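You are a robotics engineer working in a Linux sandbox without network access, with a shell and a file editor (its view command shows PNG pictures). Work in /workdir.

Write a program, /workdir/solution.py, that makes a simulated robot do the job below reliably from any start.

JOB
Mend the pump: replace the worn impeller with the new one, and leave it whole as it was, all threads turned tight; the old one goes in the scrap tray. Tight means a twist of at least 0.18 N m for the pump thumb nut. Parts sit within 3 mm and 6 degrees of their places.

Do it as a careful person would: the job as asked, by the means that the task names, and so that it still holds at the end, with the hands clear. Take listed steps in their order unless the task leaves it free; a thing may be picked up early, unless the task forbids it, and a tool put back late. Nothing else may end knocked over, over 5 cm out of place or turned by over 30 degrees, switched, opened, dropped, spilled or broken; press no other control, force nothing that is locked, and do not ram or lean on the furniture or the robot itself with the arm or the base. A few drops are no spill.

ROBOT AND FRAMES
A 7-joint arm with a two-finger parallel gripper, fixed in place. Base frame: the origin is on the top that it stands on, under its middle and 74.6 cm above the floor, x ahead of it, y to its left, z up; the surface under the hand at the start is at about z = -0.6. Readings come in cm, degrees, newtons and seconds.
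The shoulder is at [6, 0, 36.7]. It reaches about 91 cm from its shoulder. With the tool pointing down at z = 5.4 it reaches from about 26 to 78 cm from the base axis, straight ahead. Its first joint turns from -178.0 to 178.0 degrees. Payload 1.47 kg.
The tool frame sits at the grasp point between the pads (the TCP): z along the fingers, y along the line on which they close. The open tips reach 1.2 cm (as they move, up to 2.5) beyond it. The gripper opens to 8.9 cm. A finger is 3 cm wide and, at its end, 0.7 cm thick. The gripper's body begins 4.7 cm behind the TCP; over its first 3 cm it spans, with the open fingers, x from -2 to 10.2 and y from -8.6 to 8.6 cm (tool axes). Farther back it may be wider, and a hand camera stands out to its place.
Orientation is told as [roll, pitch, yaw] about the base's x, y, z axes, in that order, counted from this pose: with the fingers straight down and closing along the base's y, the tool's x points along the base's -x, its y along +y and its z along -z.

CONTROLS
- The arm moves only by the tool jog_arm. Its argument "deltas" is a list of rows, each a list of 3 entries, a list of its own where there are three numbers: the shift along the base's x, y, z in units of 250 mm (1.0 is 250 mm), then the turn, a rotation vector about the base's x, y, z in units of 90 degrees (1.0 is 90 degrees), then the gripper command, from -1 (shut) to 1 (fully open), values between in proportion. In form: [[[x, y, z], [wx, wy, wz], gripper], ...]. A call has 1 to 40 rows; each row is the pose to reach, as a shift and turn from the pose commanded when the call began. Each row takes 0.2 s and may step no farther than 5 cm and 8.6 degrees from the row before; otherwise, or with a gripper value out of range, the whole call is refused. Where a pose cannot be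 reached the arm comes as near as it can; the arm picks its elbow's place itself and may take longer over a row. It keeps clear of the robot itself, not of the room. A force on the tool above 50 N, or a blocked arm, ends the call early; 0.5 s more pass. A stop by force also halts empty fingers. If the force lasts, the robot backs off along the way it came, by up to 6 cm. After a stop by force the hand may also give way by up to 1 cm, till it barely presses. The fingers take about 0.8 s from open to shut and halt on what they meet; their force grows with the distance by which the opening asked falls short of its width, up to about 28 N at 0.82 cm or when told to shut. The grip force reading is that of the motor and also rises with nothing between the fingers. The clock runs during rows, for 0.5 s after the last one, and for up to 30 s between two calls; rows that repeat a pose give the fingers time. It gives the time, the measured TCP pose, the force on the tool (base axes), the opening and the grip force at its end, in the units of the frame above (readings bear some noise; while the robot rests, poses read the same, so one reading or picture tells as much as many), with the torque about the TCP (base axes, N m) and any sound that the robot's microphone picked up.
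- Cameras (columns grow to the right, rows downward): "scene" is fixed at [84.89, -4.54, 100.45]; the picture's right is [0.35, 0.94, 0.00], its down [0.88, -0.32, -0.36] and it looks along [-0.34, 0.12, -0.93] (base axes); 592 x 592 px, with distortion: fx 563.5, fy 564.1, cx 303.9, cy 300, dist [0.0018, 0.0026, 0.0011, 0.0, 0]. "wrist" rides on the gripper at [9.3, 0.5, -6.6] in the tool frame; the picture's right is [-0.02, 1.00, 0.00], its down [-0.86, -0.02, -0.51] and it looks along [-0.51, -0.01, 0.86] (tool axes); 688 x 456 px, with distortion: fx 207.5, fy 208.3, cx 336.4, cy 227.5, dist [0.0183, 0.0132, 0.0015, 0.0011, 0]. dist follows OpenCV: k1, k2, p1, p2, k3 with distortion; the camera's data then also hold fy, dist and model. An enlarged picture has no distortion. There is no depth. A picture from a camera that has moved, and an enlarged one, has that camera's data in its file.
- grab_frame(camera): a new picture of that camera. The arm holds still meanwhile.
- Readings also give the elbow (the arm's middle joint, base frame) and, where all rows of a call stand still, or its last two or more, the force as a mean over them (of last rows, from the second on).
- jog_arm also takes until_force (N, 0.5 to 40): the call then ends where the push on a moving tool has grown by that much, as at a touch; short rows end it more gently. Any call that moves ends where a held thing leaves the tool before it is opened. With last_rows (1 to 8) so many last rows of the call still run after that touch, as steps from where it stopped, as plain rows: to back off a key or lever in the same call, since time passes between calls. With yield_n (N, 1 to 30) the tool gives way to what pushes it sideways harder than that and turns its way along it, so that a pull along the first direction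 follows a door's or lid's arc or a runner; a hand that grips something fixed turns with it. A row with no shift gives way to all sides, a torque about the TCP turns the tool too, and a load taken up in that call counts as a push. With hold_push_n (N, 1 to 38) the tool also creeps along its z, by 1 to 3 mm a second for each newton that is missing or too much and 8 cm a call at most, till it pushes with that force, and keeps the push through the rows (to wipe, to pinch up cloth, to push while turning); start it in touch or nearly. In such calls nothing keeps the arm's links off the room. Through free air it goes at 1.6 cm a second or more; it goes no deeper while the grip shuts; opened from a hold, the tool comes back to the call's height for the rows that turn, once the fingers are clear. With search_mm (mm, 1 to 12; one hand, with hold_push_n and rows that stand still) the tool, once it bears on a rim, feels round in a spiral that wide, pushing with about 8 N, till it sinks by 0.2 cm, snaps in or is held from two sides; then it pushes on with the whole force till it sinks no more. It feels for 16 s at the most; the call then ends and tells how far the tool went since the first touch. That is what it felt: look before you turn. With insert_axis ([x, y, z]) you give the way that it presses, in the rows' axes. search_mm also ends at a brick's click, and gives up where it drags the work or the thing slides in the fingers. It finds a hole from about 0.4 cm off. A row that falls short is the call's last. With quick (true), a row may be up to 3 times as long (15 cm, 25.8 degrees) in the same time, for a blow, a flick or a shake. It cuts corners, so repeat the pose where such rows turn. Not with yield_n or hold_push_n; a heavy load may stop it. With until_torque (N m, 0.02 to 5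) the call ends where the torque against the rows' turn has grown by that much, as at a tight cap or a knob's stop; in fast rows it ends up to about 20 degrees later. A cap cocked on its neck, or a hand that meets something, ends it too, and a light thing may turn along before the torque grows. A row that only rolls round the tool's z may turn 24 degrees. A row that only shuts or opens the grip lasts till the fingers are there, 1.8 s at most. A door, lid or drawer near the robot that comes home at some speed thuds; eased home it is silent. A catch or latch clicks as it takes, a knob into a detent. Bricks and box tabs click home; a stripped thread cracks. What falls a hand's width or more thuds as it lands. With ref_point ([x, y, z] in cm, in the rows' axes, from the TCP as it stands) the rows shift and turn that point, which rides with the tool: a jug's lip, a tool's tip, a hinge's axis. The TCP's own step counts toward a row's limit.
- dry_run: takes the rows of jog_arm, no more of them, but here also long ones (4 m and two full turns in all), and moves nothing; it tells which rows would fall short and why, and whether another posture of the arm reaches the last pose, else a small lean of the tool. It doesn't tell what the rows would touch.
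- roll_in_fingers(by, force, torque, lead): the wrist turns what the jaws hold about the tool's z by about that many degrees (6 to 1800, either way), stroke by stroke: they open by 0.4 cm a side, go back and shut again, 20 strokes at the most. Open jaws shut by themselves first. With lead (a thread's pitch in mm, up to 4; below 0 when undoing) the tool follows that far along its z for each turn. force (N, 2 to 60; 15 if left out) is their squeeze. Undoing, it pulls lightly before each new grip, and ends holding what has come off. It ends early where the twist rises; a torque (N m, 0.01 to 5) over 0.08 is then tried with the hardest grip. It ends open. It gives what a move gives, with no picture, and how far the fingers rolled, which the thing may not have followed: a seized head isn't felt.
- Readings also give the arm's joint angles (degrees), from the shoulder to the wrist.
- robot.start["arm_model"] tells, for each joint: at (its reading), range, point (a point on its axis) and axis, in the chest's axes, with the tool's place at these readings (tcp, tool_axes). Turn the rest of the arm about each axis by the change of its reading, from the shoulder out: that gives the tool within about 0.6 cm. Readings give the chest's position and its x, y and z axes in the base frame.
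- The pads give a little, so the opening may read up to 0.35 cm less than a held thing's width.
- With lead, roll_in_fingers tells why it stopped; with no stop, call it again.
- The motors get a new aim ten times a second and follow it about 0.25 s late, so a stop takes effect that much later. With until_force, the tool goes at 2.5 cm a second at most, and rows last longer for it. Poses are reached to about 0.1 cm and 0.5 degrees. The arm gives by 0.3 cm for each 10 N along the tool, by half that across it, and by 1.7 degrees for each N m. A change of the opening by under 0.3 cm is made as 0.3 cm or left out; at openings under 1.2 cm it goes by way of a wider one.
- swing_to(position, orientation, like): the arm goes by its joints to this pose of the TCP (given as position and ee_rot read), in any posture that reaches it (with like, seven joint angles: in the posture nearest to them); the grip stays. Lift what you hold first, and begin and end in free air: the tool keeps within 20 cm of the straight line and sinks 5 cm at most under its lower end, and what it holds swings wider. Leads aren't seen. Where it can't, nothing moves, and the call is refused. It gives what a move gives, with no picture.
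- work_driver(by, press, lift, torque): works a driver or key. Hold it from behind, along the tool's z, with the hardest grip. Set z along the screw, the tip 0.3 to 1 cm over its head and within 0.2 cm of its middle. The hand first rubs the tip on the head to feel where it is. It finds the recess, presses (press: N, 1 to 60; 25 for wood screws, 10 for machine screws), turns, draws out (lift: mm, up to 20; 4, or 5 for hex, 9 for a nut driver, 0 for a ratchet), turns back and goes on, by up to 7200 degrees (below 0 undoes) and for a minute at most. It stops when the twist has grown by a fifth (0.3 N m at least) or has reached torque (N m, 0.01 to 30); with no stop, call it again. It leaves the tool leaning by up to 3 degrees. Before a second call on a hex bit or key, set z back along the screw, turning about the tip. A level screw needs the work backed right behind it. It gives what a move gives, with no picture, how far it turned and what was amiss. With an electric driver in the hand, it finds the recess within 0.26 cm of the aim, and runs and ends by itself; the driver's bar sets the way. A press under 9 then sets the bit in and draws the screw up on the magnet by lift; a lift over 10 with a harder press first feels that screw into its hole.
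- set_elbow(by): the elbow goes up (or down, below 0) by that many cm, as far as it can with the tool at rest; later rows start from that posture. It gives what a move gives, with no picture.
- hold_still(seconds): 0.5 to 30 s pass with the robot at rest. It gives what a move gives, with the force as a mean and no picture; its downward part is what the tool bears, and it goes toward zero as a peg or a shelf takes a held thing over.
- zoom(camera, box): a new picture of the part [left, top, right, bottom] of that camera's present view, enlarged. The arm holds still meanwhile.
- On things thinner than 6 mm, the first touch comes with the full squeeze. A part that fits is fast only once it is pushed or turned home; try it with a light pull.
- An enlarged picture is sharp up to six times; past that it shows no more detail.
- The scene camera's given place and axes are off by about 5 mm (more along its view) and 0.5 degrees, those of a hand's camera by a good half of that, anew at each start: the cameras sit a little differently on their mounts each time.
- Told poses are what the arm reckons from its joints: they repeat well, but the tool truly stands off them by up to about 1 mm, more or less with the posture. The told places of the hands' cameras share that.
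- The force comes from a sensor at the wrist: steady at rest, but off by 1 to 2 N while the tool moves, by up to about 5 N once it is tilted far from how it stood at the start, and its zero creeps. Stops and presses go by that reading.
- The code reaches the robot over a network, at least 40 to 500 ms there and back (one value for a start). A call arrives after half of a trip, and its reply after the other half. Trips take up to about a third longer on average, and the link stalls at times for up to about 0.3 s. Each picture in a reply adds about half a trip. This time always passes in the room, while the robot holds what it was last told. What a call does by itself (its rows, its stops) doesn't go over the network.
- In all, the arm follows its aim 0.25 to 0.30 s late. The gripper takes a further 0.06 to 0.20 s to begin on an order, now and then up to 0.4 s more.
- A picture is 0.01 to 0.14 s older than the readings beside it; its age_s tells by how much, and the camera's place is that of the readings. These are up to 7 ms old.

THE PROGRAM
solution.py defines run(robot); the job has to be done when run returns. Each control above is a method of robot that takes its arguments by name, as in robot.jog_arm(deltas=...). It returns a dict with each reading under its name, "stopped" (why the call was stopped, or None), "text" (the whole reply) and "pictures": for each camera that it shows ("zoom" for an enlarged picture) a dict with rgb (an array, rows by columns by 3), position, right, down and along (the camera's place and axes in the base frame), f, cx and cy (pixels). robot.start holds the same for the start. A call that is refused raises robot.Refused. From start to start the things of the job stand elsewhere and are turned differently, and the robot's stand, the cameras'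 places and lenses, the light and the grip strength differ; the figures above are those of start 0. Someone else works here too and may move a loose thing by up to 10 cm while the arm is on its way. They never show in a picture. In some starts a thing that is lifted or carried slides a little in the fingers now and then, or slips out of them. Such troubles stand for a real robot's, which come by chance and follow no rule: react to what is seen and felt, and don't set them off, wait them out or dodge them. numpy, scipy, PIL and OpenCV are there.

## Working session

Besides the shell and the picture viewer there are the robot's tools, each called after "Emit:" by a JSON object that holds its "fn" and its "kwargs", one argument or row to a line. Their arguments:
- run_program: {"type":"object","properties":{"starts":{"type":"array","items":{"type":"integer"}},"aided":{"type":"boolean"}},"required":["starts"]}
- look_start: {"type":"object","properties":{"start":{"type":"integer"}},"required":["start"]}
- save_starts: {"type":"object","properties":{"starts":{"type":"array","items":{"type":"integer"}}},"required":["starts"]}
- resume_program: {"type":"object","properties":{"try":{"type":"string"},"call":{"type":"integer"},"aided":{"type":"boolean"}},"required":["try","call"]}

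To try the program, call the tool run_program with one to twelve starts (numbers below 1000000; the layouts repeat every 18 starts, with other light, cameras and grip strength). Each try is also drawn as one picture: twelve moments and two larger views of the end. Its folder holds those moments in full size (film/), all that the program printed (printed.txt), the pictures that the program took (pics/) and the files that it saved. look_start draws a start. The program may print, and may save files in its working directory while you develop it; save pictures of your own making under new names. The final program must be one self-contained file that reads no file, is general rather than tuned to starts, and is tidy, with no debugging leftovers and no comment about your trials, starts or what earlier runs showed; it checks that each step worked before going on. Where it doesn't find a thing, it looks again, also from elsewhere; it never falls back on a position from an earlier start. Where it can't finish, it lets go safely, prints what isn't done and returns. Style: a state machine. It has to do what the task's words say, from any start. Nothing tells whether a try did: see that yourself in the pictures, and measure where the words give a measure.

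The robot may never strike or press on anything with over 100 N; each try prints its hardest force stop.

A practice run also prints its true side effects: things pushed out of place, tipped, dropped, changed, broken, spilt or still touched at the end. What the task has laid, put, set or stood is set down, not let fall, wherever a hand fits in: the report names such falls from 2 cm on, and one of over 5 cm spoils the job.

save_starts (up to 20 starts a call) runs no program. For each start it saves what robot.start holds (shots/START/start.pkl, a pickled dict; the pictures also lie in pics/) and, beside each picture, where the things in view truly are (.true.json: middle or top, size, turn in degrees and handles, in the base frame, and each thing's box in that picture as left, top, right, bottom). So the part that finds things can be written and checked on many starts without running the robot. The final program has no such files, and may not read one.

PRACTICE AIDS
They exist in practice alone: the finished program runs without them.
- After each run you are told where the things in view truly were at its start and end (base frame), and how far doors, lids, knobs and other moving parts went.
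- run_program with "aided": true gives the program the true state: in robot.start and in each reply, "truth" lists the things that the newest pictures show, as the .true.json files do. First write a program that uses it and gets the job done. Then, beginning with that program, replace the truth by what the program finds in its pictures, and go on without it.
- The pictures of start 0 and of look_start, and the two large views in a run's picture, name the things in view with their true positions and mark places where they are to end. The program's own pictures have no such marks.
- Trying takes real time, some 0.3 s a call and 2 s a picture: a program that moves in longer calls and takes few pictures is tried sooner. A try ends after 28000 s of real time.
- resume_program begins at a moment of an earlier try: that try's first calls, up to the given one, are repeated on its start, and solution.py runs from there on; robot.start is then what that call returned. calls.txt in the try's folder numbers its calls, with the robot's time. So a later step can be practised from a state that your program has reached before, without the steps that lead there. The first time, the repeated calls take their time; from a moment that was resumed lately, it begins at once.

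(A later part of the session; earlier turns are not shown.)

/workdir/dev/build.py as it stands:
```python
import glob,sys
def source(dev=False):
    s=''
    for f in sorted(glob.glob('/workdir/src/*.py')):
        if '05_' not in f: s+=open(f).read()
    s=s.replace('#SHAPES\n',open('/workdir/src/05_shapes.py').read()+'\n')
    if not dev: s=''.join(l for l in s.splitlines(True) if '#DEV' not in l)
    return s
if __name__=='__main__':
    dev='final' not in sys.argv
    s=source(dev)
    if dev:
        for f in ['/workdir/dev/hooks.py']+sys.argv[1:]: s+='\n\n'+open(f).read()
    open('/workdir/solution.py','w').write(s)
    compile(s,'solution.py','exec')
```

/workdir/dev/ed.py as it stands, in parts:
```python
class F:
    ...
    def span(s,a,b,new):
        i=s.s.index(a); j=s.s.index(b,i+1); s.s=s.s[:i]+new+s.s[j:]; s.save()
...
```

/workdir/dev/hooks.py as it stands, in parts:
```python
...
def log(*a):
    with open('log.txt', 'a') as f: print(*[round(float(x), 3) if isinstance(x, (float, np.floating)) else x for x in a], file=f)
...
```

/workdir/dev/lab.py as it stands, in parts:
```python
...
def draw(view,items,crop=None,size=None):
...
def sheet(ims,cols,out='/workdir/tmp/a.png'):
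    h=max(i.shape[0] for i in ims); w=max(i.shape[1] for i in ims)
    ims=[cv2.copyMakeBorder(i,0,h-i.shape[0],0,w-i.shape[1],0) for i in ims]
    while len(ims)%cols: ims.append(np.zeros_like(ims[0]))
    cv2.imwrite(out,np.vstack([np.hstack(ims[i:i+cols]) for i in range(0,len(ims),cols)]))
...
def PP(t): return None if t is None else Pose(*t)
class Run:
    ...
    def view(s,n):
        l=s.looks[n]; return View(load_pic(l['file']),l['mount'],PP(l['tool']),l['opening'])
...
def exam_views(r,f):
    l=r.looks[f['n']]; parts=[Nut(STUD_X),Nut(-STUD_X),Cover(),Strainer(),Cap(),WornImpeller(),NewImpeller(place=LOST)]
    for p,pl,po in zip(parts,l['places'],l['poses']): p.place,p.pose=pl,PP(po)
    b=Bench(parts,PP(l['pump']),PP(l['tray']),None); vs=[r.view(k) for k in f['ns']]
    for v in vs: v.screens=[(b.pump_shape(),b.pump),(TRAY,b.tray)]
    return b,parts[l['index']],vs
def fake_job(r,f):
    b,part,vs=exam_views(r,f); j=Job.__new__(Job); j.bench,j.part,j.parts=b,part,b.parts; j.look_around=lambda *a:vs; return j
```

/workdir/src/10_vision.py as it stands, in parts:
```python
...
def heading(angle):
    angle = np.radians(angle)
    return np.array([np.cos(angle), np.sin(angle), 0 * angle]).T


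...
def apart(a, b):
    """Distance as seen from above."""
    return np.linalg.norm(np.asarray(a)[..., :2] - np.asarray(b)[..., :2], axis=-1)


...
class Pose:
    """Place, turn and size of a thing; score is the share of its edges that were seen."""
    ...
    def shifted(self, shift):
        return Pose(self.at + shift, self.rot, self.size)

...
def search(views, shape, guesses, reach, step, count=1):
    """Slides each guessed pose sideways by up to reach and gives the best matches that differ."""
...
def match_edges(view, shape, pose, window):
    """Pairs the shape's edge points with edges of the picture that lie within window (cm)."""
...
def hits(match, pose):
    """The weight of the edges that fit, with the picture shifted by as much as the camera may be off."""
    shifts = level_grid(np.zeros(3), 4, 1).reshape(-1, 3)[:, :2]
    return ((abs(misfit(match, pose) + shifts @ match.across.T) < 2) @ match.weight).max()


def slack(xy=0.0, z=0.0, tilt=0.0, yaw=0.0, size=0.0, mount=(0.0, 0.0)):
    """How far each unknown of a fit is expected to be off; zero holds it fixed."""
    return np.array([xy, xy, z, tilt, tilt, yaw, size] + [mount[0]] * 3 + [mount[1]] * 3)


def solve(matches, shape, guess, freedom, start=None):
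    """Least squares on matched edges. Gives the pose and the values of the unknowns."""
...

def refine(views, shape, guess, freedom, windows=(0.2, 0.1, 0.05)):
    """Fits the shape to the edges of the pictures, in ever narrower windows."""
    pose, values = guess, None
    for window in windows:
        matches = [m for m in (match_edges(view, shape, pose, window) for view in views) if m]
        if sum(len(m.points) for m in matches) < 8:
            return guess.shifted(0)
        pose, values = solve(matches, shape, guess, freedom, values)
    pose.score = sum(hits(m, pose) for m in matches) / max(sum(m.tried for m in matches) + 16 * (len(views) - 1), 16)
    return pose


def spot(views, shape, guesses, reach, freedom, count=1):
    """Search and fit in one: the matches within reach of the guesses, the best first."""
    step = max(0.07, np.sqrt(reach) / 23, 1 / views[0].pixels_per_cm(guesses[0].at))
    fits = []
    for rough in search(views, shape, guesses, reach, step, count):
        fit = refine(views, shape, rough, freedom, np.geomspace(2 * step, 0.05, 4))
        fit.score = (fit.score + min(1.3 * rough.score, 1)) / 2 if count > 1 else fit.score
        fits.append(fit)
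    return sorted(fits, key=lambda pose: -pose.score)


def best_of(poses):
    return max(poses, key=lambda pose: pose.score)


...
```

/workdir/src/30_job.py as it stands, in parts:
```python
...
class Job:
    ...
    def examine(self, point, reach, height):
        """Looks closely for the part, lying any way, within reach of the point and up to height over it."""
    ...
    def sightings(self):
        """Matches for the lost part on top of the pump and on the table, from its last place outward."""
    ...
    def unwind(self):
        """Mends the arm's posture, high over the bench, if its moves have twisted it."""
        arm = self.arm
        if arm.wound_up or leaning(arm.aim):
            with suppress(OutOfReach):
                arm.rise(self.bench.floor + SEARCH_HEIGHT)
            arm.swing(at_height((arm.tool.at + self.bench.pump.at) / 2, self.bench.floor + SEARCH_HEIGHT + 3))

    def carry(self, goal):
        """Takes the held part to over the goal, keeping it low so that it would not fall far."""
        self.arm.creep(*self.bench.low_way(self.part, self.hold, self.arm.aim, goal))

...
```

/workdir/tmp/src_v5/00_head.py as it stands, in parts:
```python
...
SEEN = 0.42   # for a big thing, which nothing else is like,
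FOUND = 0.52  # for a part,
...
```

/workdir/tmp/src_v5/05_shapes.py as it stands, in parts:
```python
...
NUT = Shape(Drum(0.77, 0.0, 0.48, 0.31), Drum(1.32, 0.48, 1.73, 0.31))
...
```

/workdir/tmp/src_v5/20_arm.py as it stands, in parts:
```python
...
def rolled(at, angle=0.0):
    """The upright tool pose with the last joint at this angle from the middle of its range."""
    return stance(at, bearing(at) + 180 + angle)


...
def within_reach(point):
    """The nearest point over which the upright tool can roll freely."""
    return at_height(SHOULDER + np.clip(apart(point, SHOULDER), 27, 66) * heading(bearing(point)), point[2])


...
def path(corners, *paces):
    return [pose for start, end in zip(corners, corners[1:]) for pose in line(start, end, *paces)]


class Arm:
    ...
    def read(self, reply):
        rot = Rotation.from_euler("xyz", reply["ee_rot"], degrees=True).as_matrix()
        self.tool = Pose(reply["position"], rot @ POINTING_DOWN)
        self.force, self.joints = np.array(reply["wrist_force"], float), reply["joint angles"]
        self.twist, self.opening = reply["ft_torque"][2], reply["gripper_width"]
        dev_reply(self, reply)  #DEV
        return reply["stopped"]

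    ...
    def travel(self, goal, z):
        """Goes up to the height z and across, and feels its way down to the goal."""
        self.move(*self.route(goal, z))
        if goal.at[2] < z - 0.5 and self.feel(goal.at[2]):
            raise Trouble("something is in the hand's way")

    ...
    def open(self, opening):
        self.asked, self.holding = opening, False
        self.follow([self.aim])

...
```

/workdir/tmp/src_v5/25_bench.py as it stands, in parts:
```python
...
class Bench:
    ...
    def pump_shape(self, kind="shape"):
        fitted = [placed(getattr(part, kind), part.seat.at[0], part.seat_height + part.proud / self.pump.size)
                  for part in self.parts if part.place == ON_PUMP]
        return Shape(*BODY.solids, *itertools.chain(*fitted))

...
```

View /workdir/runs/026_start55/film.png

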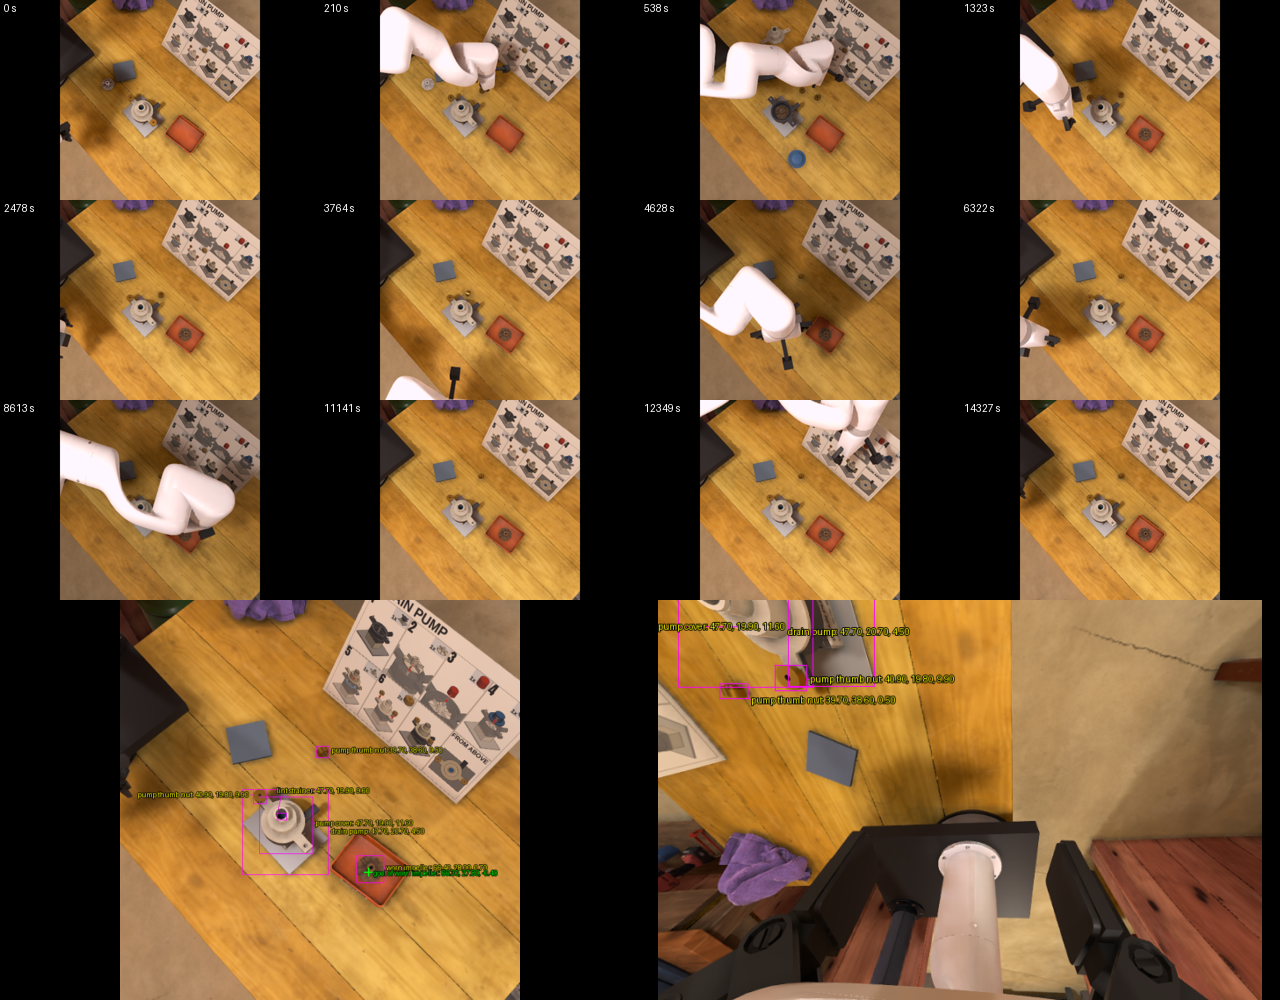

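```bash
cd /workdir && grep -n -E "STATE|TROUBLE|GRASP" runs/026_start55/log.txt | awk -F: '$1>660' | cut -c1-110 | head -24; grep -E "EXAMINE|TILE" runs/026_start55/log.txt | grep -E "\] 0\.[3-9]" | grep -v "\]x 0" | cut -c1-130 | head -30; cat > tmp/t.py <<'E'
exec(open('/workdir/dev/lab.py').read())
r=Run('026_start55'); ims=[]
fs=[f for f in r.fits if f['tag']=='thumb nut examined' and (f['n']==599 or apart(f['pose'][0],[39.7,38.6])<2)]
print([(f['n'],round(f['pose'][3],2)) for f in fs])
for f in fs[:2]:
    for n in f['ns']: ims.append(draw(r.view(n),[(NUT,PP(f['pose']))],2.0,300))
sheet(ims,4)
E
python3 tmp/t.py
```

```text
664:STATE choose thumb nut call 583 t 1218.7
665:STATE locate thumb nut call 583 t 1218.7
919:TROUBLE locate thumb nut the arm does not reach that far
920:STATE regroup thumb nut call 918 t 2047.6
923:STATE choose thumb nut call 920 t 2053.2
924:STATE locate thumb nut call 920 t 2053.2
1178:TROUBLE locate thumb nut the arm does not reach that far
1179:STATE regroup thumb nut call 1255 t 2878.2
1182:STATE choose thumb nut call 1257 t 2883.9
1183:STATE locate thumb nut call 1257 t 2883.9
1196:STATE choose thumb nut call 1273 t 2918.7
1197:STATE fetch thumb nut call 1273 t 2918.7
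1206:STATE offer thumb nut call 1281 t 2941.4
1209:TROUBLE offer thumb nut it slipped out of the fingers
1210:STATE regroup thumb nut call 1283 t 2948.6
1216:STATE choose thumb nut call 1288 t 2956.6
1217:STATE locate thumb nut call 1288 t 2956.6
1483:TROUBLE locate thumb nut the arm does not reach that far
1484:STATE regroup thumb nut call 1639 t 3813.1
1487:STATE choose thumb nut call 1641 t 3818.8
1488:STATE locate thumb nut call 1641 t 3818.8
1558:STATE retrieve thumb nut call 1729 t 4024.1
1559:GRASP 221.967 [41.64 28.48  2.39] roll 79.585 lean 0.0 span 1.767 middle in tool [-0.    0.    1.85] axis
1568:STATE choose thumb nut call 1738 t 4048.0
  TILE 107 [44.69 34.94 -0.8 ] 0.76/t1[45.  34.3  0. ] 0.43/t178[45.  34.3  0.4]
  EXAMINE 115 [45.02 34.31 -0.8 ] 0.66/t1[45.  34.3  0. ] 0.54/t2[45.1 34.3  0. ]
  EXAMINE 115 [45.02 34.31 -0.8 ] 0.66/t1[45.  34.3  0. ] 0.21/t173[45.  34.3  0.4]
  TILE 302 [26.15 17.85 -0.8 ] 0.81/t0[25.5 18.   0.3] 0.38/t168[25.5 18.1 -1.1]x
  EXAMINE 310 [25.48 17.99 -0.8 ] 0.62/t0[25.5 18.   0.2] 0.19/t179[25.5 18.   0.2]
  EXAMINE 310 [25.48 17.99 -0.8 ] 0.61/t0[25.5 18.   0.2] 0.18/t179[25.5 18.   0.1]
  TILE 325 [25.49 18.   -0.8 ] 0.79/t0[19.8 16.9  0.2] 0.35/t174[19.8 16.8 -0.1]x
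  EXAMINE 333 [19.84 16.89 -0.8 ] 0.50/t0[19.8 16.9  0.2] 0.18/t179[19.8 16.9  0. ]
  EXAMINE 333 [19.84 16.89 -0.8 ] 0.50/t0[19.8 16.9  0.2] 0.35/t177[19.8 16.9 -1.7]x
  TILE 477 [13.92 43.98 -0.8 ] 0.70/t0[13.9 44.   2.3] 0.21/t179[13.8 44.   2. ]
  EXAMINE 485 [13.86 44.04 -0.8 ] 0.73/t0[13.9 44.   2.3] 0.18/t16[14.2 43.2  2.9]x
  EXAMINE 485 [13.86 44.04 -0.8 ] 0.73/t0[13.9 44.   2.3] 0.15/t176[13.9 44.1  2. ]
  TILE 591 [46.44 31.98 -0.8 ] 0.76/t0[46.2 32.4 -0. ] 0.43/t177[46.2 32.4  0.4]
  EXAMINE 599 [46.17 32.44 -0.8 ] 0.39/t2[46.1 32.5  0. ] 0.29/t20[46.1 32.2  0.1]
  EXAMINE 599 [46.17 32.44 -0.8 ] 0.40/t2[46.1 32.5  0. ] 0.20/t174[46.1 32.5  0.4]
  TILE 928 [46.44 31.98 -0.8 ] 0.74/t1[46.2 32.5 -0. ] 0.42/t178[46.1 32.5  0.4]
  EXAMINE 936 [46.16 32.46 -0.8 ] 0.46/t1[46.1 32.5  0. ] 0.33/t11[46.1 32.3  0.1]
  EXAMINE 936 [46.16 32.46 -0.8 ] 0.47/t1[46.1 32.5  0. ] 0.22/t174[46.1 32.5  0.4]
  TILE 1265 [46.44 31.98 -0.8 ] 0.74/t1[46.2 32.5  0. ] 0.42/t178[46.2 32.5  0.4]
  EXAMINE 1273 [46.17 32.47 -0.8 ] 0.53/t1[46.1 32.5  0. ] 0.49/t3[46.1 32.4  0. ]
  EXAMINE 1273 [46.17 32.47 -0.8 ] 0.53/t1[46.1 32.5  0. ] 0.25/t177[46.2 32.5  0.5]
  TILE 1304 [47.61 30.18 -0.8 ] 0.46/t89[41.6 28.6  0.4] 0.29/t91[42.1 28.8  0.4]
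  EXAMINE 1312 [41.65 28.56 -0.8 ] 0.47/t90[41.6 28.5  0.4] 0.22/t108[41.9 28.3  0.9]
  EXAMINE 1312 [41.65 28.56 -0.8 ] 0.47/t90[41.6 28.5  0.4] 0.21/t97[41.6 28.5  0.5]
  EXAMINE 1376 [41.67 28.37 -0.8 ] 0.47/t89[41.7 28.5  0.4] 0.22/t73[41.9 28.9  0.4]
  EXAMINE 1376 [41.67 28.37 -0.8 ] 0.47/t89[41.7 28.5  0.4] 0.19/t96[41.7 28.5  0.4]
  TILE 1657 [47.61 30.18 -0.8 ] 0.44/t89[41.6 28.6  0.4] 0.29/t93[42.1 28.8  0.4]
  EXAMINE 1665 [41.63 28.56 -0.8 ] 0.47/t90[41.6 28.4  0.4] 0.22/t70[41.8 28.8  0.4]
  EXAMINE 1665 [41.63 28.56 -0.8 ] 0.47/t90[41.6 28.4  0.4] 0.21/t96[41.6 28.5  0.4]
  EXAMINE 1729 [41.58 28.42 -0.8 ] 0.53/t90[41.7 28.5  0.4] 0.22/t72[41.8 28.9  0.3]
[(599, np.float32(0.4)), (1766, np.float32(0.47)), (2097, np.float32(0.31)), (2425, np.float32(0.48)), (2441, np.float32(0.46)), (2457, np.float32(0.47)), (2505, np.float32(0.43)), (2740, np.float32(0.46)), (3071, np.float32(0.49)), (3402, np.float32(0.43)), (3730, np.float32(0.47)), (3746, np.float32(0.2)), (3762, np.float32(0.47)), (3810, np.float32(0.5)), (4043, np.float32(0.44)), (4350, np.float32(0.43)), (4681, np.float32(0.46)), (5012, np.float32(0.49)), (5343, np.float32(0.21)), (5671, np.float32(0.47)), (5687, np.float32(0.46)), (5703, np.float32(0.45)), (5751, np.float32(0.49))]
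```

View /workdir/tmp/a.png

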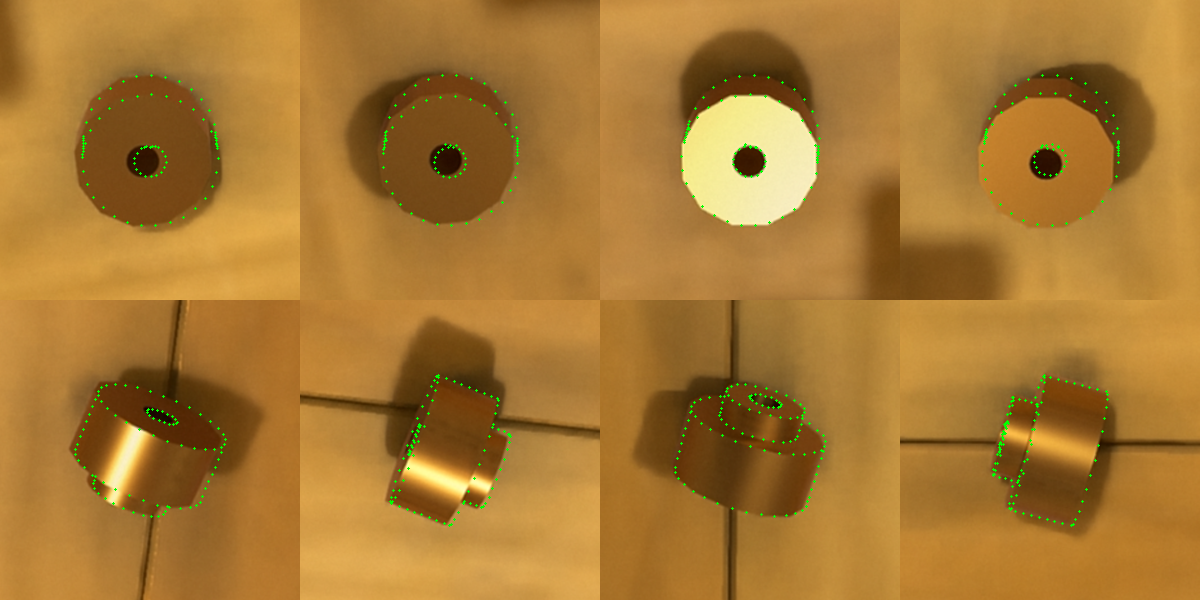

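```bash
cd /workdir && for d in runs/024_* runs/026_*; do echo -n "${d##*/0}: $(grep -E "examined" $d/log.txt | head -4 | sed -E 's/.*score ([0-9.]+).*/\1/' | tr '\n' ' ') | "; done; echo; sed -n '914,919p;1480,1483p' runs/026_start55/log.txt | cut -c1-280; sed -n 5,18p runs/026_start55/log.txt | cut -c1-170; grep -n -B6 "did not get to" runs/026_start89/log.txt | cut -c1-220;  grep -n -B7 "did not get hold" runs/026_start77/log.txt runs/026_start79/log.txt | cut -c25-220; grep -A12 "did not get hold" runs/026_start77/log.txt runs/026_start79/log.txt | grep TILE | cut -c25-200
```

```text
24_start0: 0.79 0.82 0.81 0.70  | 24_start10: 0.82 0.87 0.83  | 24_start11: 0.76 0.70  | 24_start13: 0.71 0.77  | 24_start14: 0.75  | 24_start16: 0.82  | 24_start3: 0.84 0.82 0.76 0.17  | 24_start4: 0.78 0.80  | 24_start5: 0.76 0.78 0.80  | 24_start7: 0.83 0.85  | 24_start8: 0.83  | 24_start9: 0.81 0.83 0.74  | 26_start100: 0.85 0.80  | 26_start55: 0.66 0.69 0.56 0.80  | 26_start56: 0.79  | 26_start60: 0.83  | 26_start66: 0.56 0.76 0.77  | 26_start69: 0.75  | 26_start72: 0.86 0.81 0.81  | 26_start77: 0.82 0.80 0.77  | 26_start79: 0.83 0.84 0.85  | 26_start80: 0.19 0.27 0.72 0.74  | 26_start85: 0.75 0.80 0.15 0.76  | 26_start89: 0.81 0.80  | 
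  FIT 911 thumb nut examined score 0.09 [ 85.13 -10.06   0.38] yaw -178.1 tilt 7.2 d(tool) [ -6.15 -56.79   8.5 ]
   . 912 2033.3 arrive<move [8.8, -26.81, 30.11] [0.0, -0.1, -38.7] F [0.5, 0.0, 0.8] T -0.05 w 8.89 J [  68   44 -155  155   19   68  118]
   . 914 2038.0 arrive<move [19.55, -23.4, 30.21] [0.3, 0.2, 75.1] F [0.2, 0.1, 1.0] T -0.04 w 8.89 J [  92   44 -155  155   18   68   28]
   . 916 2043.0 arrive<move [30.6, -11.13, 30.29] [-0.1, 0.1, -159.3] F [0.6, 0.0, 0.9] T -0.04 w 8.89 J [ 106   54 -139  153   33   76  -77]
   . 918 2047.6 arrive<move [32.88, -0.74, 30.19] [0.1, -0.2, -51.6] F [0.3, -0.3, 0.8] T -0.05 w 8.89 out of reach, approached as far as the arm can: row 17 (row 17: the arm would meet the robot's body; short by  J [ 111   70 -130  151   46   89 -175]
TROUBLE locate thumb nut the arm does not reach that far
   . 1635 3804.4 arrive<move [28.98, -14.16, 30.16] [-0.2, -0.3, -166.8] F [0.4, -0.9, 0.4] T -0.02 w 8.85 J [-139   76  128  150  -50   95    5]
   . 1637 3809.1 arrive<move [19.27, -23.54, 30.22] [-0.1, -0.1, 74.5] F [0.3, -0.7, 0.8] T -0.02 w 8.85 J [-164   81  128  150  -53  100   98]
   . 1639 3813.1 arrive<move [14.08, -25.89, 30.27] [0.0, 0.1, -15.0] F [0.5, -0.8, 0.7] T -0.01 w 8.85 out of reach, approached as far as the arm can: row 14 (row 14: joint 1, 7 at its end (1 is at the shoulder);  J [-175   81  127  149  -53  100  175]
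TROUBLE locate thumb nut the arm does not reach that far
survey [(array([47.85, 20.34, -0.04]), np.float32(0.8090794)), (array([65.98, 28.28,  0.  ]), np.float32(0.6826914)), (array([26.08, 18.11,  0.76]), np.float32(0.80952346
STATE measure thumb nut call 3 t 4.8
   . 4 12.8 swing_to<swing [47.88, 20.23, 39.99] [0.1, 0.1, -154.2] F [0.2, 0.2, 0.1] T 0.0 w 8.89 J [ 23  -3   3 108   0  75   0]
   . 5 18.6 arrive<move [42.21, 22.24, 28.11] [0.0, -0.1, 71.1] F [-0.1, -0.3, -0.3] T 0.0 w 8.89 J [ 19  -6  12 131   2  54 139]
   . 7 22.4 arrive<move [48.86, 23.23, 21.21] [0.2, 0.0, 160.7] F [-0.4, -0.2, -0.1] T 0.0 w 8.89 J [ 16  12  13 122  -4  46  51]
   . 9 26.2 arrive<move [42.19, 22.31, 28.11] [0.1, 0.2, -109.2] F [-0.1, -0.2, -0.2] T 0.0 w 8.89 J [ 14  -6  17 131   2  54 -41]
   . 11 29.9 arrive<move [48.84, 23.25, 21.19] [-0.1, 0.2, -19.0] F [-0.3, -0.1, -0.2] T 0.0 w 8.89 J [  11   13   18  122   -5   46 -129]
  FIT 12 pump score 0.80 [47.91 20.09  6.56] yaw -0.6 tilt 0.0 d(tool) [-0.14 -0.21  1.13]
   . 13 48.6 arrive<move [47.91, 20.08, 19.18] [-0.1, -0.1, -64.3] F [-0.1, 0.1, 0.0] T 0.0 w 0.0 J [ 13  11  13 128  -4  41 -87]
   . 14 52.0 feel<measure [47.91, 20.01, 17.09] [-0.1, -0.1, -64.3] F [-0.3, -0.2, 0.5] T 0.01 w 0.0 stopped in row 13: FORCE's line, as far al J [ 17  13   9 129  -3  38
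   . 15 53.2 strain<feel [47.91, 20.02, 17.08] [-0.1, -0.1, -64.2] F [-0.5, -0.4, 2.3] T 0.01 w 0.0 J [ 17  13   9 129  -3  38 -88]
   . 16 54.3 strain<feel [47.91, 20.02, 17.08] [-0.1, -0.1, -64.2] F [-1.7, -1.0, 4.6] T 0.03 w 0.0 J [ 17  13   9 129  -3  38 -88]
calibrated [47.91 20.09 -0.8 ] -0.633 1.017 [ 0.23 -0.09 -0.04  0.01  0.23 -0.28] [0.   0.   0.37]
   . 17 58.8 arrive<move [61.47, 25.88, 30.21] [-0.2, -0.3, -154.9] F [-0.1, -0.1, -0.1] T 0.0 w 8.89 J [24 29  2 81 -1 70  0]
280-   . 252 490.9 feel<take [29.14, 11.27, 4.01] [-0.1, -0.2, -126.7] F [0.2, 0.6, 0.1] T -0.01 w 3.36 J [ 39  18   2 163  62  -1 -74]
281-   . 253 492.1 open<grip [29.16, 11.28, 4.11] [-0.1, -0.1, -126.7] F [-0.4, 0.6, 3.6] T -0.02 w 1.65 J [ 39  17   2 163  61   0 -74]
282-  FIT 254 new impeller held score 0.82 [29.13 11.26  1.5 ] yaw -16.7 tilt 0.1 d(tool) [-0.03 -0.01 -0.01]
283-  FIT 254 new impeller free score 0.81 [29.14 11.26  1.49] yaw -17.1 tilt 0.5 d(tool) [-0.01 -0.   -0.  ]
284-STATE offer new impeller call 254 t 492.1
285-   . 255 493.1 arrive<creep [29.14, 11.28, 4.11] [-0.2, -0.2, -126.7] F [0.5, 0.7, 0.0] T -0.01 w 1.65 stopped in row 1: FORCE's line, as far alo J [ 40  17   1 163  61   0 -74]
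286:TROUBLE offer new impeller the arm did not get to [45.  17.5 15.2]
-440-STATE fetch thumb nut call 376 t 769.9
-441-   . 378 773.4 arrive<move [47.41, 4.16, 20.03] [0.0, 0.1, 150.4] F [-1.0, 0.9, -0.6] T 0.01 w 4.22 J [  6   1  -1 138   0  40  35]
-442-   . 379 779.9 feel<travel [47.47, 4.21, 5.86] [0.0, 0.2, 150.3] F [-0.8, 0.8, -0.4] T 0.01 w 4.22 J [  6  24   0 139   0  16  35]
-443-  FIT 380 thumb nut lying score 0.95 [47.38  4.17  0.42] yaw -150.0 tilt 0.0 d(tool) [-0.01  0.02  0.01]
-444-   . 381 781.4 arrive<move [47.36, 4.15, 5.88] [0.0, 0.2, 149.8] F [-1.2, 0.9, -0.2] T 0.0 w 4.22 J [  6  24  -1 139   1  16  36]
-445-   . 382 783.5 feel<take [47.37, 4.17, 2.65] [0.0, 0.1, 149.8] F [-1.1, 0.9, -0.4] T 0.01 w 4.22 J [  6  30   0 138   1  12  35]
-446-   . 383 785.1 open<grip [47.38, 4.17, 2.66] [0.0, 0.2, 149.8] F [-1.0, 1.0, -0.3] T 0.01 w 0.0 J [  6  30   0 138   1  12  35]
:447:TROUBLE fetch thumb nut the fingers did not get hold of it

-391-STATE fetch cover call 337 t 747.7
-392-   . 339 752.4 arrive<move [51.38, 32.93, 20.03] [0.1, -0.3, -150.3] F [0.1, -0.6, -0.5] T 0.01 w 7.21 J [ 38  26  -2 104   1  50   6]
-393-   . 340 757.3 feel<travel [51.36, 32.89, 10.36] [0.1, -0.4, -150.3] F [-0.2, -0.5, -0.6] T 0.01 w 7.21 J [ 39  36  -3 106   3  38   4]
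-394-  FIT 341 cover lying score 0.84 [51.41 32.84  2.58] yaw -150.2 tilt 0.0 d(tool) [-0.    0.06 -0.02]
-395-   . 342 759.7 arrive<move [51.42, 32.8, 10.38] [0.1, 0.2, -150.3] F [-0.1, -0.6, -0.5] T 0.0 w 7.21 J [ 38  36  -3 107   3  37   4]
-396-   . 343 763.9 feel<take [51.4, 32.87, 2.79] [0.1, 0.2, -150.3] F [0.0, -0.6, -0.4] T 0.0 w 7.21 J [ 38  46  -2 104   3  30   4]
-397-   . 344 766.0 open<grip [51.4, 32.87, 2.81] [0.1, 0.2, -150.3] F [0.1, -0.6, -0.5] T 0.01 w 0.0 J [ 38  46  -2 104   3  30   4]
:398:TROUBLE fetch cover the fingers did not get hold of it
-  TILE 394 [47.38  4.17 -0.43] 0.84/t1[53.4 -1.8  0.4] 0.47/t179[53.4 -1.7  0.9]
-  TILE 355 [51.41 32.84 -0.44] 0.73/t0[59.8 32.   2.5] 0.19/t137[60.9 32.4  2.6]x
```

```bash
cd /workdir && python3 - <<'E'
import sys; sys.path.insert(0,'dev'); from ed import F
f=F('10')
f.span('''def refine(views''','''def spot(''','''def align(views, shape, guess, freedom, windows):
    """Fits the shape to the edges of the pictures, in ever narrower windows. Gives the pose and the matches."""
    pose, values = guess, None
    for window in windows:
        matches = [m for m in (match_edges(view, shape, pose, window) for view in views) if m]
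        if sum(len(m.points) for m in matches) < 8:
            return guess.shifted(0), matches
        pose, values = solve(matches, shape, guess, freedom, values)
    return pose, matches


def refine(views, shape, guess, freedom, windows=(0.2, 0.1, 0.05)):
    """Fits and scores the shape. Of several pictures each may be a little off, so each is scored by itself."""
    pose, _ = fit = align(views, shape, guess, freedom, windows)
    fits = [align([view], shape, pose, slack(xy=0.05), (0.15, 0.08, 0.05)) for view in views] if views[1:] else [fit]
    tried = sum(match.tried for _, matches in fits for match in matches) + 16 * (len(views) - 1)
    pose.score = sum(hits(match, lined_up) for lined_up, matches in fits for match in matches) / max(tried, 16)
    return pose


''')
E
cat > dev/exam_all.py <<'E'
exec(open('/workdir/dev/lab.py').read())
k,K=int(sys.argv[1]),2; cases=[]
for name in sys.argv[2:]:
    r=Run(name); seen=set(); c=[]
    for f in r.fits:
        if f['tag']=='examine' and f['n'] not in seen:
            seen.add(f['n']); c.append((name,r,f,PP([g for g in r.fits if g['n']==f['n']][-1]['pose'])))
    if len(c)>30: c=c[:24]+[x for x in c[24:] if x[3].score>0.3][:14]
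    elif name[:3] in('024','026'): c=[x for i,x in enumerate(c) if x[3].score<0.76 or i==1]
    cases+=c
for name,r,f,old in cases[k::K]:
    t=time.time(); j=fake_job(r,f); p=j.examine(f['point'],f['reach'],f['height'])
    print('%.2f %.2f d%.1f t%.0f/%.0f %s %s:%d %.0fs'%(p.score,old.score,np.linalg.norm(p.at-old.at),p.tilt,old.tilt,j.part.name.split()[-1][:3],name.replace('_start','/'),f['n'],time.time()-t),flush=True)
E
R="$(cd runs; ls -d 024_* 026_* 023_* 022_*)"; (OMP_NUM_THREADS=1 python3 dev/exam_all.py 0 $R > tmp/c1.txt 2>&1 &) ; OMP_NUM_THREADS=1 timeout 560 python3 dev/exam_all.py 1 $R > tmp/c2.txt 2>&1; sleep 10; sort tmp/c1.txt tmp/c2.txt | awk '$1>0.24 && $1<0.8' | paste - - ; cat tmp/c1.txt tmp/c2.txt | wc -l
```

```text
12
```

```bash
cd /workdir && cat tmp/c1.txt
```

```text
Traceback (most recent call last):
  File "/workdir/dev/exam_all.py", line 4, in <module>
    r=Run(name); seen=set(); c=[]
  File "<string>", line 60, in __init__
  File "<string>", line 53, in unp
FileNotFoundError: [Errno 2] No such file or directory: '/workdir/runs/022_start10/looks.pkl'
```

```bash
cd /workdir && R="$(cd runs; ls -d 024_* 026_* 023_*)"; (OMP_NUM_THREADS=1 python3 dev/exam_all.py 0 $R > tmp/c1.txt 2>&1 &) ; OMP_NUM_THREADS=1 timeout 560 python3 dev/exam_all.py 1 $R > tmp/c2.txt 2>&1; sleep 10; sort tmp/c1.txt tmp/c2.txt | awk '$1>0.24 && $1<0.8' | paste - - ; cat tmp/c1.txt tmp/c2.txt | wc -l
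```

```text
0.27 0.24 d0.0 t70/70 nut 026/55:639 4s	0.27 0.27 d0.0 t44/44 nut 026/80:89 6s
0.33 0.31 d0.0 t91/91 nut 026/55:2097 4s	0.49 0.47 d0.0 t89/89 nut 026/55:1376 4s
0.51 0.46 d0.0 t91/91 nut 026/55:2441 4s	0.52 0.48 d0.0 t90/90 nut 026/55:2425 4s
0.53 0.47 d0.0 t90/90 nut 026/55:1766 4s	0.53 0.47 d0.0 t90/90 nut 026/55:2457 4s
0.56 0.43 d0.0 t91/91 nut 026/55:2505 4s	0.59 0.49 d0.0 t90/90 nut 026/55:3071 4s
0.60 0.46 d0.0 t90/90 nut 026/55:2740 4s	0.66 0.66 d0.0 t90/90 nut 024/3:502 4s
0.71 0.47 d0.0 t90/90 nut 026/55:1312 4s	0.71 0.47 d0.0 t90/90 nut 026/55:1665 4s
0.71 0.70 d0.0 t2/2 cap 024/0:349 3s	0.71 0.72 d0.0 t180/180 nut 024/3:468 4s
0.72 0.40 d0.0 t2/2 nut 026/55:599 5s	0.72 0.66 d0.0 t1/1 nut 026/55:115 4s
0.72 0.71 d0.0 t0/0 imp 024/13:309 4s	0.72 0.73 d0.0 t139/139 cov 023/3:16 8s
0.73 0.52 d0.0 t90/90 nut 026/55:1729 4s	0.74 0.70 d0.0 t1/1 nut 024/11:484 5s
0.74 0.74 d0.0 t1/1 nut 024/3:536 5s	0.75 0.47 d0.0 t1/1 nut 026/55:936 4s
0.75 0.53 d0.0 t1/1 nut 026/55:1273 4s	0.75 0.74 d0.0 t1/1 cap 024/9:324 3s
0.76 0.72 d0.0 t0/0 nut 026/80:105 4s	0.76 0.74 d0.0 t0/0 nut 024/3:614 5s
0.76 0.74 d0.0 t1/1 nut 026/80:199 4s	0.76 0.75 d0.0 t0/0 nut 026/85:94 4s
0.76 0.76 d0.0 t0/0 nut 024/3:424 5s	0.77 0.76 d0.0 t0/0 nut 026/85:476 4s
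0.77 0.77 d0.0 t0/0 imp 024/13:325 5s	0.77 0.78 d0.0 t0/0 imp 024/5:261 5s
0.78 0.76 d0.0 t0/0 imp 026/66:300 4s	
76
```

```bash
cd /workdir && cat > tmp/t.py <<'E'
exec(open('/workdir/dev/lab.py').read())
r=Run('026_start55'); ims=[]
for f in r.fits:
    if f['tag']=='thumb nut examined' and f['n'] in (599,1376,2441,2425,1766,2505,2740,2097,639,607,703):
        p=PP(f['pose']); vs=exam_views(r,f)[2]; s=''
        for v in vs:
            q=[refine([v],NUT,p,slack(xy=0.1),w) for w in ((0.15,0.08,0.05),(0.3,0.2,0.1,0.05))]+spot([v],NUT,[p],0.3,slack(xy=0.1))
            s+=' | %.2f %.2f %.2f %s'%(*[x.score for x in q],((q[2].at-p.at)@v.tool.rot)[:2].round(2))
            if f['n'] in (1376,2441): ims.append(draw(v,[(NUT,q[2])],2.0,260))
        print(f['n'],s)
sheet(ims,4)
E
python3 tmp/t.py
```

```text
599  | 0.82 0.82 0.82 [ 0.   -0.13] | 0.83 0.83 0.83 [ 0.04 -0.09] | 0.84 0.82 0.84 [-0.   -0.01] | 0.82 0.82 0.84 [-0.07 -0.09]
607  | 0.37 0.37 0.37 [ 0.01 -0.04] | 0.34 0.39 0.34 [0.02 0.02] | 0.11 0.18 0.15 [ 0.07 -0.26] | 0.35 0.32 0.35 [0.   0.02]
639  | 0.20 0.21 0.23 [-0.01  0.  ] | 0.16 0.16 0.16 [ 0.2  -0.13] | 0.69 0.69 0.75 [0.08 0.32] | 0.24 0.06 0.17 [0.   0.06]
703  | 0.15 0.16 0.17 [-0.93 -0.25] | 0.16 0.17 0.16 [-0.    0.07] | 0.46 0.46 0.46 [-0.01  0.  ] | 0.14 0.25 0.26 [ 0.28 -0.17]
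1376  | 0.57 0.57 0.58 [-0.04 -0.02] | 0.52 0.54 0.52 [-0.02 -0.06] | 0.51 0.51 0.51 [ 0.   -0.06] | 0.56 0.56 0.58 [ 0.   -0.04]
1766  | 0.64 0.64 0.63 [ 0.04 -0.09] | 0.54 0.58 0.55 [ 0.01 -0.07] | 0.68 0.67 0.68 [ 0.   -0.03] | 0.50 0.52 0.52 [ 0.   -0.02]
2097  | 0.33 0.33 0.34 [ 0.01 -0.09] | 0.35 0.35 0.35 [ 0.01 -0.05] | 0.42 0.41 0.42 [ 0.01 -0.02] | 0.41 0.42 0.42 [-0.04 -0.03]
2425  | 0.51 0.51 0.49 [-0.   -0.02] | 0.68 0.68 0.68 [ 0.   -0.02] | 0.55 0.55 0.55 [ 0.01 -0.07] | 0.58 0.59 0.59 [ 0.04 -0.1 ]
2441  | 0.46 0.47 0.45 [-0.02 -0.06] | 0.68 0.68 0.66 [ 0.   -0.02] | 0.54 0.54 0.53 [ 0.01 -0.06] | 0.59 0.58 0.59 [ 0.05 -0.09]
2505  | 0.50 0.50 0.50 [-0.03 -0.05] | 0.70 0.71 0.70 [ 0.   -0.03] | 0.61 0.58 0.60 [ 0.01 -0.07] | 0.68 0.69 0.70 [ 0.04 -0.07]
2740  | 0.79 0.80 0.79 [ 0.04 -0.07] | 0.64 0.64 0.65 [ 0.04 -0.09] | 0.73 0.72 0.72 [-0.01 -0.01] | 0.54 0.53 0.53 [-0.06 -0.05]
```

View /workdir/tmp/a.png

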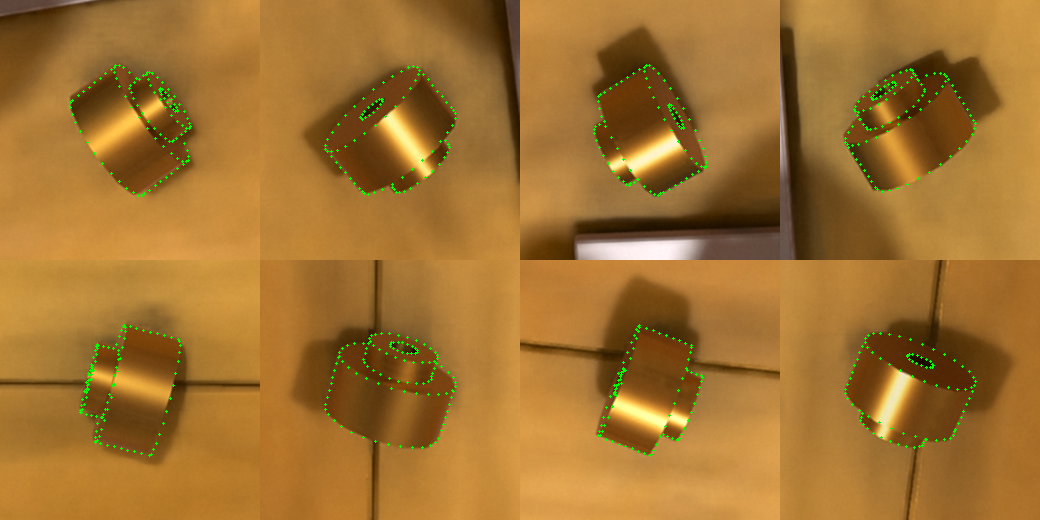

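```bash
cd /workdir && grep -E "examined score 0\.(3|4|5[0-5])" runs/01[5-9]_*/log.txt runs/02[0-5]_*/log.txt | sed -E 's/runs.//; s/.log.txt: +FIT//; s/yaw [-0-9.]+ //; s/d\(tool\) \[[^]]*\]//' | cut -c1-150; python3 - <<'E'
import re
s=[(float(m[1]),m[2]) for l in open('/workdir/runs/026_start55/log.txt') if (m:=re.search(r'nut examined score ([\d.]+) (\[.*?\])',l))]
print(len(s)); print(sorted([x for x in s if 0.255<x[0]<0.42])[::-1][:14])
E
```

```text
017_start5 311 strainer examined score 0.33 [41.23 19.1  10.89] tilt 0.6  TRUE [58.6, 34.3, 1.1] -129.0 0
017_start9 209 shaft cap examined score 0.39 [41.22  4.02  7.8 ] tilt 81.9  TRUE [41.3, 4.1, 7.8] -29.0 88
017_start9 289 shaft cap examined score 0.37 [22.35 10.32  1.57] tilt 169.8 
017_start9 297 shaft cap examined score 0.40 [22.38 10.28  1.61] tilt 169.8 
018_start9 405 shaft cap examined score 0.42 [54.82 27.15  0.59] tilt 86.9  TRUE [54.9, 27.1, 0.6] -76.0 88
018_start9 453 shaft cap examined score 0.32 [43.76  9.55  0.65] tilt 71.6 
018_start9 517 shaft cap examined score 0.38 [44.92  7.88  0.67] tilt 70.8 
018_start9 525 shaft cap examined score 0.37 [45.    7.78  0.55] tilt 70.9 
351
[(0.4, '[46.13 32.47  0.01]'), (0.31, '[39.14 38.85  0.4 ]'), (0.26, '[55.72 23.52 11.01]'), (0.26, '[41.05 23.38  0.53]')]
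```

```bash
cd /workdir && python3 - <<'E'
import sys; sys.path.insert(0,'dev'); from ed import F
f=F('30')
f.rep('''        pose = next((pose for pose in self.sightings() if pose.score > FOUND), None)
        if pose is None:
            return self.give_up
''','''        pose = Pose(part.middle)
        for count, sighting in enumerate(self.sightings()):
            pose = best_of([pose, sighting])
            # A faint match will do once the places around have shown no better one.
            if pose.score > (FOUND if count < 10 else SEEN):
                break
        else:
            return self.give_up
''')
f.rep('''        """Pictures of the point from four sides."""
''','''        """Pictures of the point from four sides, or from as near to these as the hand gets."""
''')
f.rep('''            self.arm.travel(rolled(within_reach(at), angle), z)
''','''            self.unwind()
            with suppress(OutOfReach):
                self.arm.travel(rolled(within_reach(at), angle), z)
''')
E
cat > tmp/t.py <<'E'
exec(open('/workdir/dev/lab.py').read())
ims=[]
for name,n in (('026_start60',450),('026_start56',428),('026_start60',227)):
    r=Run(name); f=[f for f in r.fits if f['n']==n][0]; b,part,vs=exam_views(r,f); v=r.view(n)
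    print(part.name,part.place,f['tag'],v.rgb.shape,PP(f['pose']).at-PP(f['before']).at)
    ims.append(cv2.resize(draw(v,[(b.pump_shape(),PP(f['pose']))]),None,fx=420/v.rgb.shape[0],fy=420/v.rgb.shape[0],interpolation=cv2.INTER_AREA))
sheet(ims,3)
E
python3 tmp/t.py; grep -h "pump near" runs/02[456]_*/log.txt | sed -E 's/.*score ([0-9.]+).*/\1/' | sort | head -12 | tr '\n' ' '
```

```text
thumb nut in the hand pump near (452, 688, 3) [-0.037  0.102  0.   ]
thumb nut on the pump pump near (452, 688, 3) [-0.063 -0.072  0.   ]
worn impeller on the pump pump near (452, 688, 3) [0.    0.033 0.   ]
0.46 0.50 0.51 0.52 0.53 0.53 0.53 0.53 0.54 0.55 0.55 0.55 
```

View /workdir/tmp/a.png

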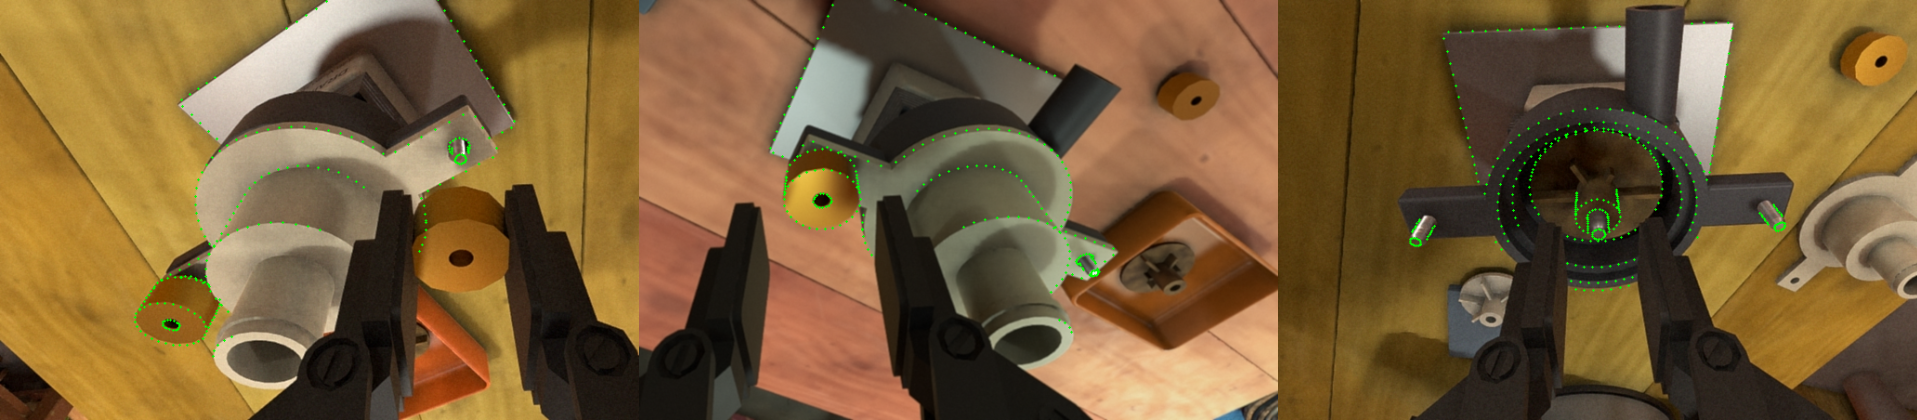

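```bash
cd /workdir && grep -c "A faint match" src/30_job.py; cat > tmp/t.py <<'E'
exec(open('/workdir/dev/lab.py').read())
rng=np.random.default_rng(0); out={}
for name in ('026_start60','026_start56','026_start77','026_start100'):
    r=Run(name)
    for f in r.fits:
        if f['tag']!='pump near': continue
        b,part,vs=exam_views(r,f); v=r.view(f['n']); l=r.looks[f['n']]; sh=b.pump_shape(); p=PP(f['pose'])
        if l['hold'] is not None: v.screens=[(part.shape,PP(l['tool']).carry(PP(l['hold'])))]
        for d in (0.3,0.5,1,3,8):
            q=refine([v],sh,p.shifted(d*heading(rng.uniform(0,360))),slack(xy=0.2,yaw=0.5))
            out.setdefault(d,[]).append((q.score,apart(q.at,p.at)))
for d,v in out.items():
    v=np.array(v); bad=v[v[:,1]>0.12]; print(d,len(v),'wrong',len(bad),np.sort(bad[:,0])[::-1][:8].round(2))
E
python3 tmp/t.py
```

```text
1
0.3 72 wrong 21 [0.42 0.38 0.37 0.36 0.32 0.3  0.29 0.27]
0.5 72 wrong 70 [0.36 0.32 0.32 0.32 0.31 0.31 0.31 0.3 ]
1 72 wrong 72 [0.21 0.21 0.2  0.2  0.2  0.19 0.19 0.19]
3 72 wrong 72 [0.15 0.15 0.15 0.15 0.15 0.14 0.14 0.14]
8 72 wrong 72 [0.17 0.17 0.17 0.15 0.15 0.15 0.14 0.14]
```

```bash
cd /workdir && cat > tmp/t.py <<'E'
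exec(open('/workdir/dev/lab.py').read())
rng=np.random.default_rng(0); out={}; t=time.time()
for name in ('026_start60','026_start56','026_start77','026_start100','026_start66','026_start85'):
    r=Run(name)
    for f in r.fits:
        if f['tag']!='pump near': continue
        b,part,vs=exam_views(r,f); v=r.view(f['n']); l=r.looks[f['n']]; sh=b.pump_shape(); p=PP(f['pose'])
        if l['hold'] is not None: v.screens=[(part.shape,PP(l['tool']).carry(PP(l['hold'])))]
        for d in (0,0.3,0.5,0.8,1.2,3):
            g=p.shifted(d*heading(rng.uniform(0,360))) if d else PP(f['before']); fr=slack(xy=0.2,yaw=0.5)
            q=best_of([refine([v],sh,g,fr),*spot([v],sh,[g],0.8,fr)])
            out.setdefault(d,[]).append((q.score,apart(q.at,p.at)))
for d,v in out.items():
    v=np.array(v); bad=v[v[:,1]>0.06]; print(d,len(v),'wrong',len(bad),np.sort(bad[:,0])[::-1][:8].round(2),v[:,1].max().round(3))
print(time.time()-t)
E
python3 tmp/t.py
```

```text
0 108 wrong 0 [] 0.049
0.3 108 wrong 0 [] 0.045
0.5 108 wrong 0 [] 0.045
0.8 108 wrong 0 [] 0.046
1.2 108 wrong 39 [0.4  0.4  0.37 0.35 0.35 0.34 0.3  0.3 ] 1.502
3 108 wrong 108 [0.53 0.27 0.22 0.19 0.19 0.19 0.18 0.17] 4.212
180.36172604560852
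```

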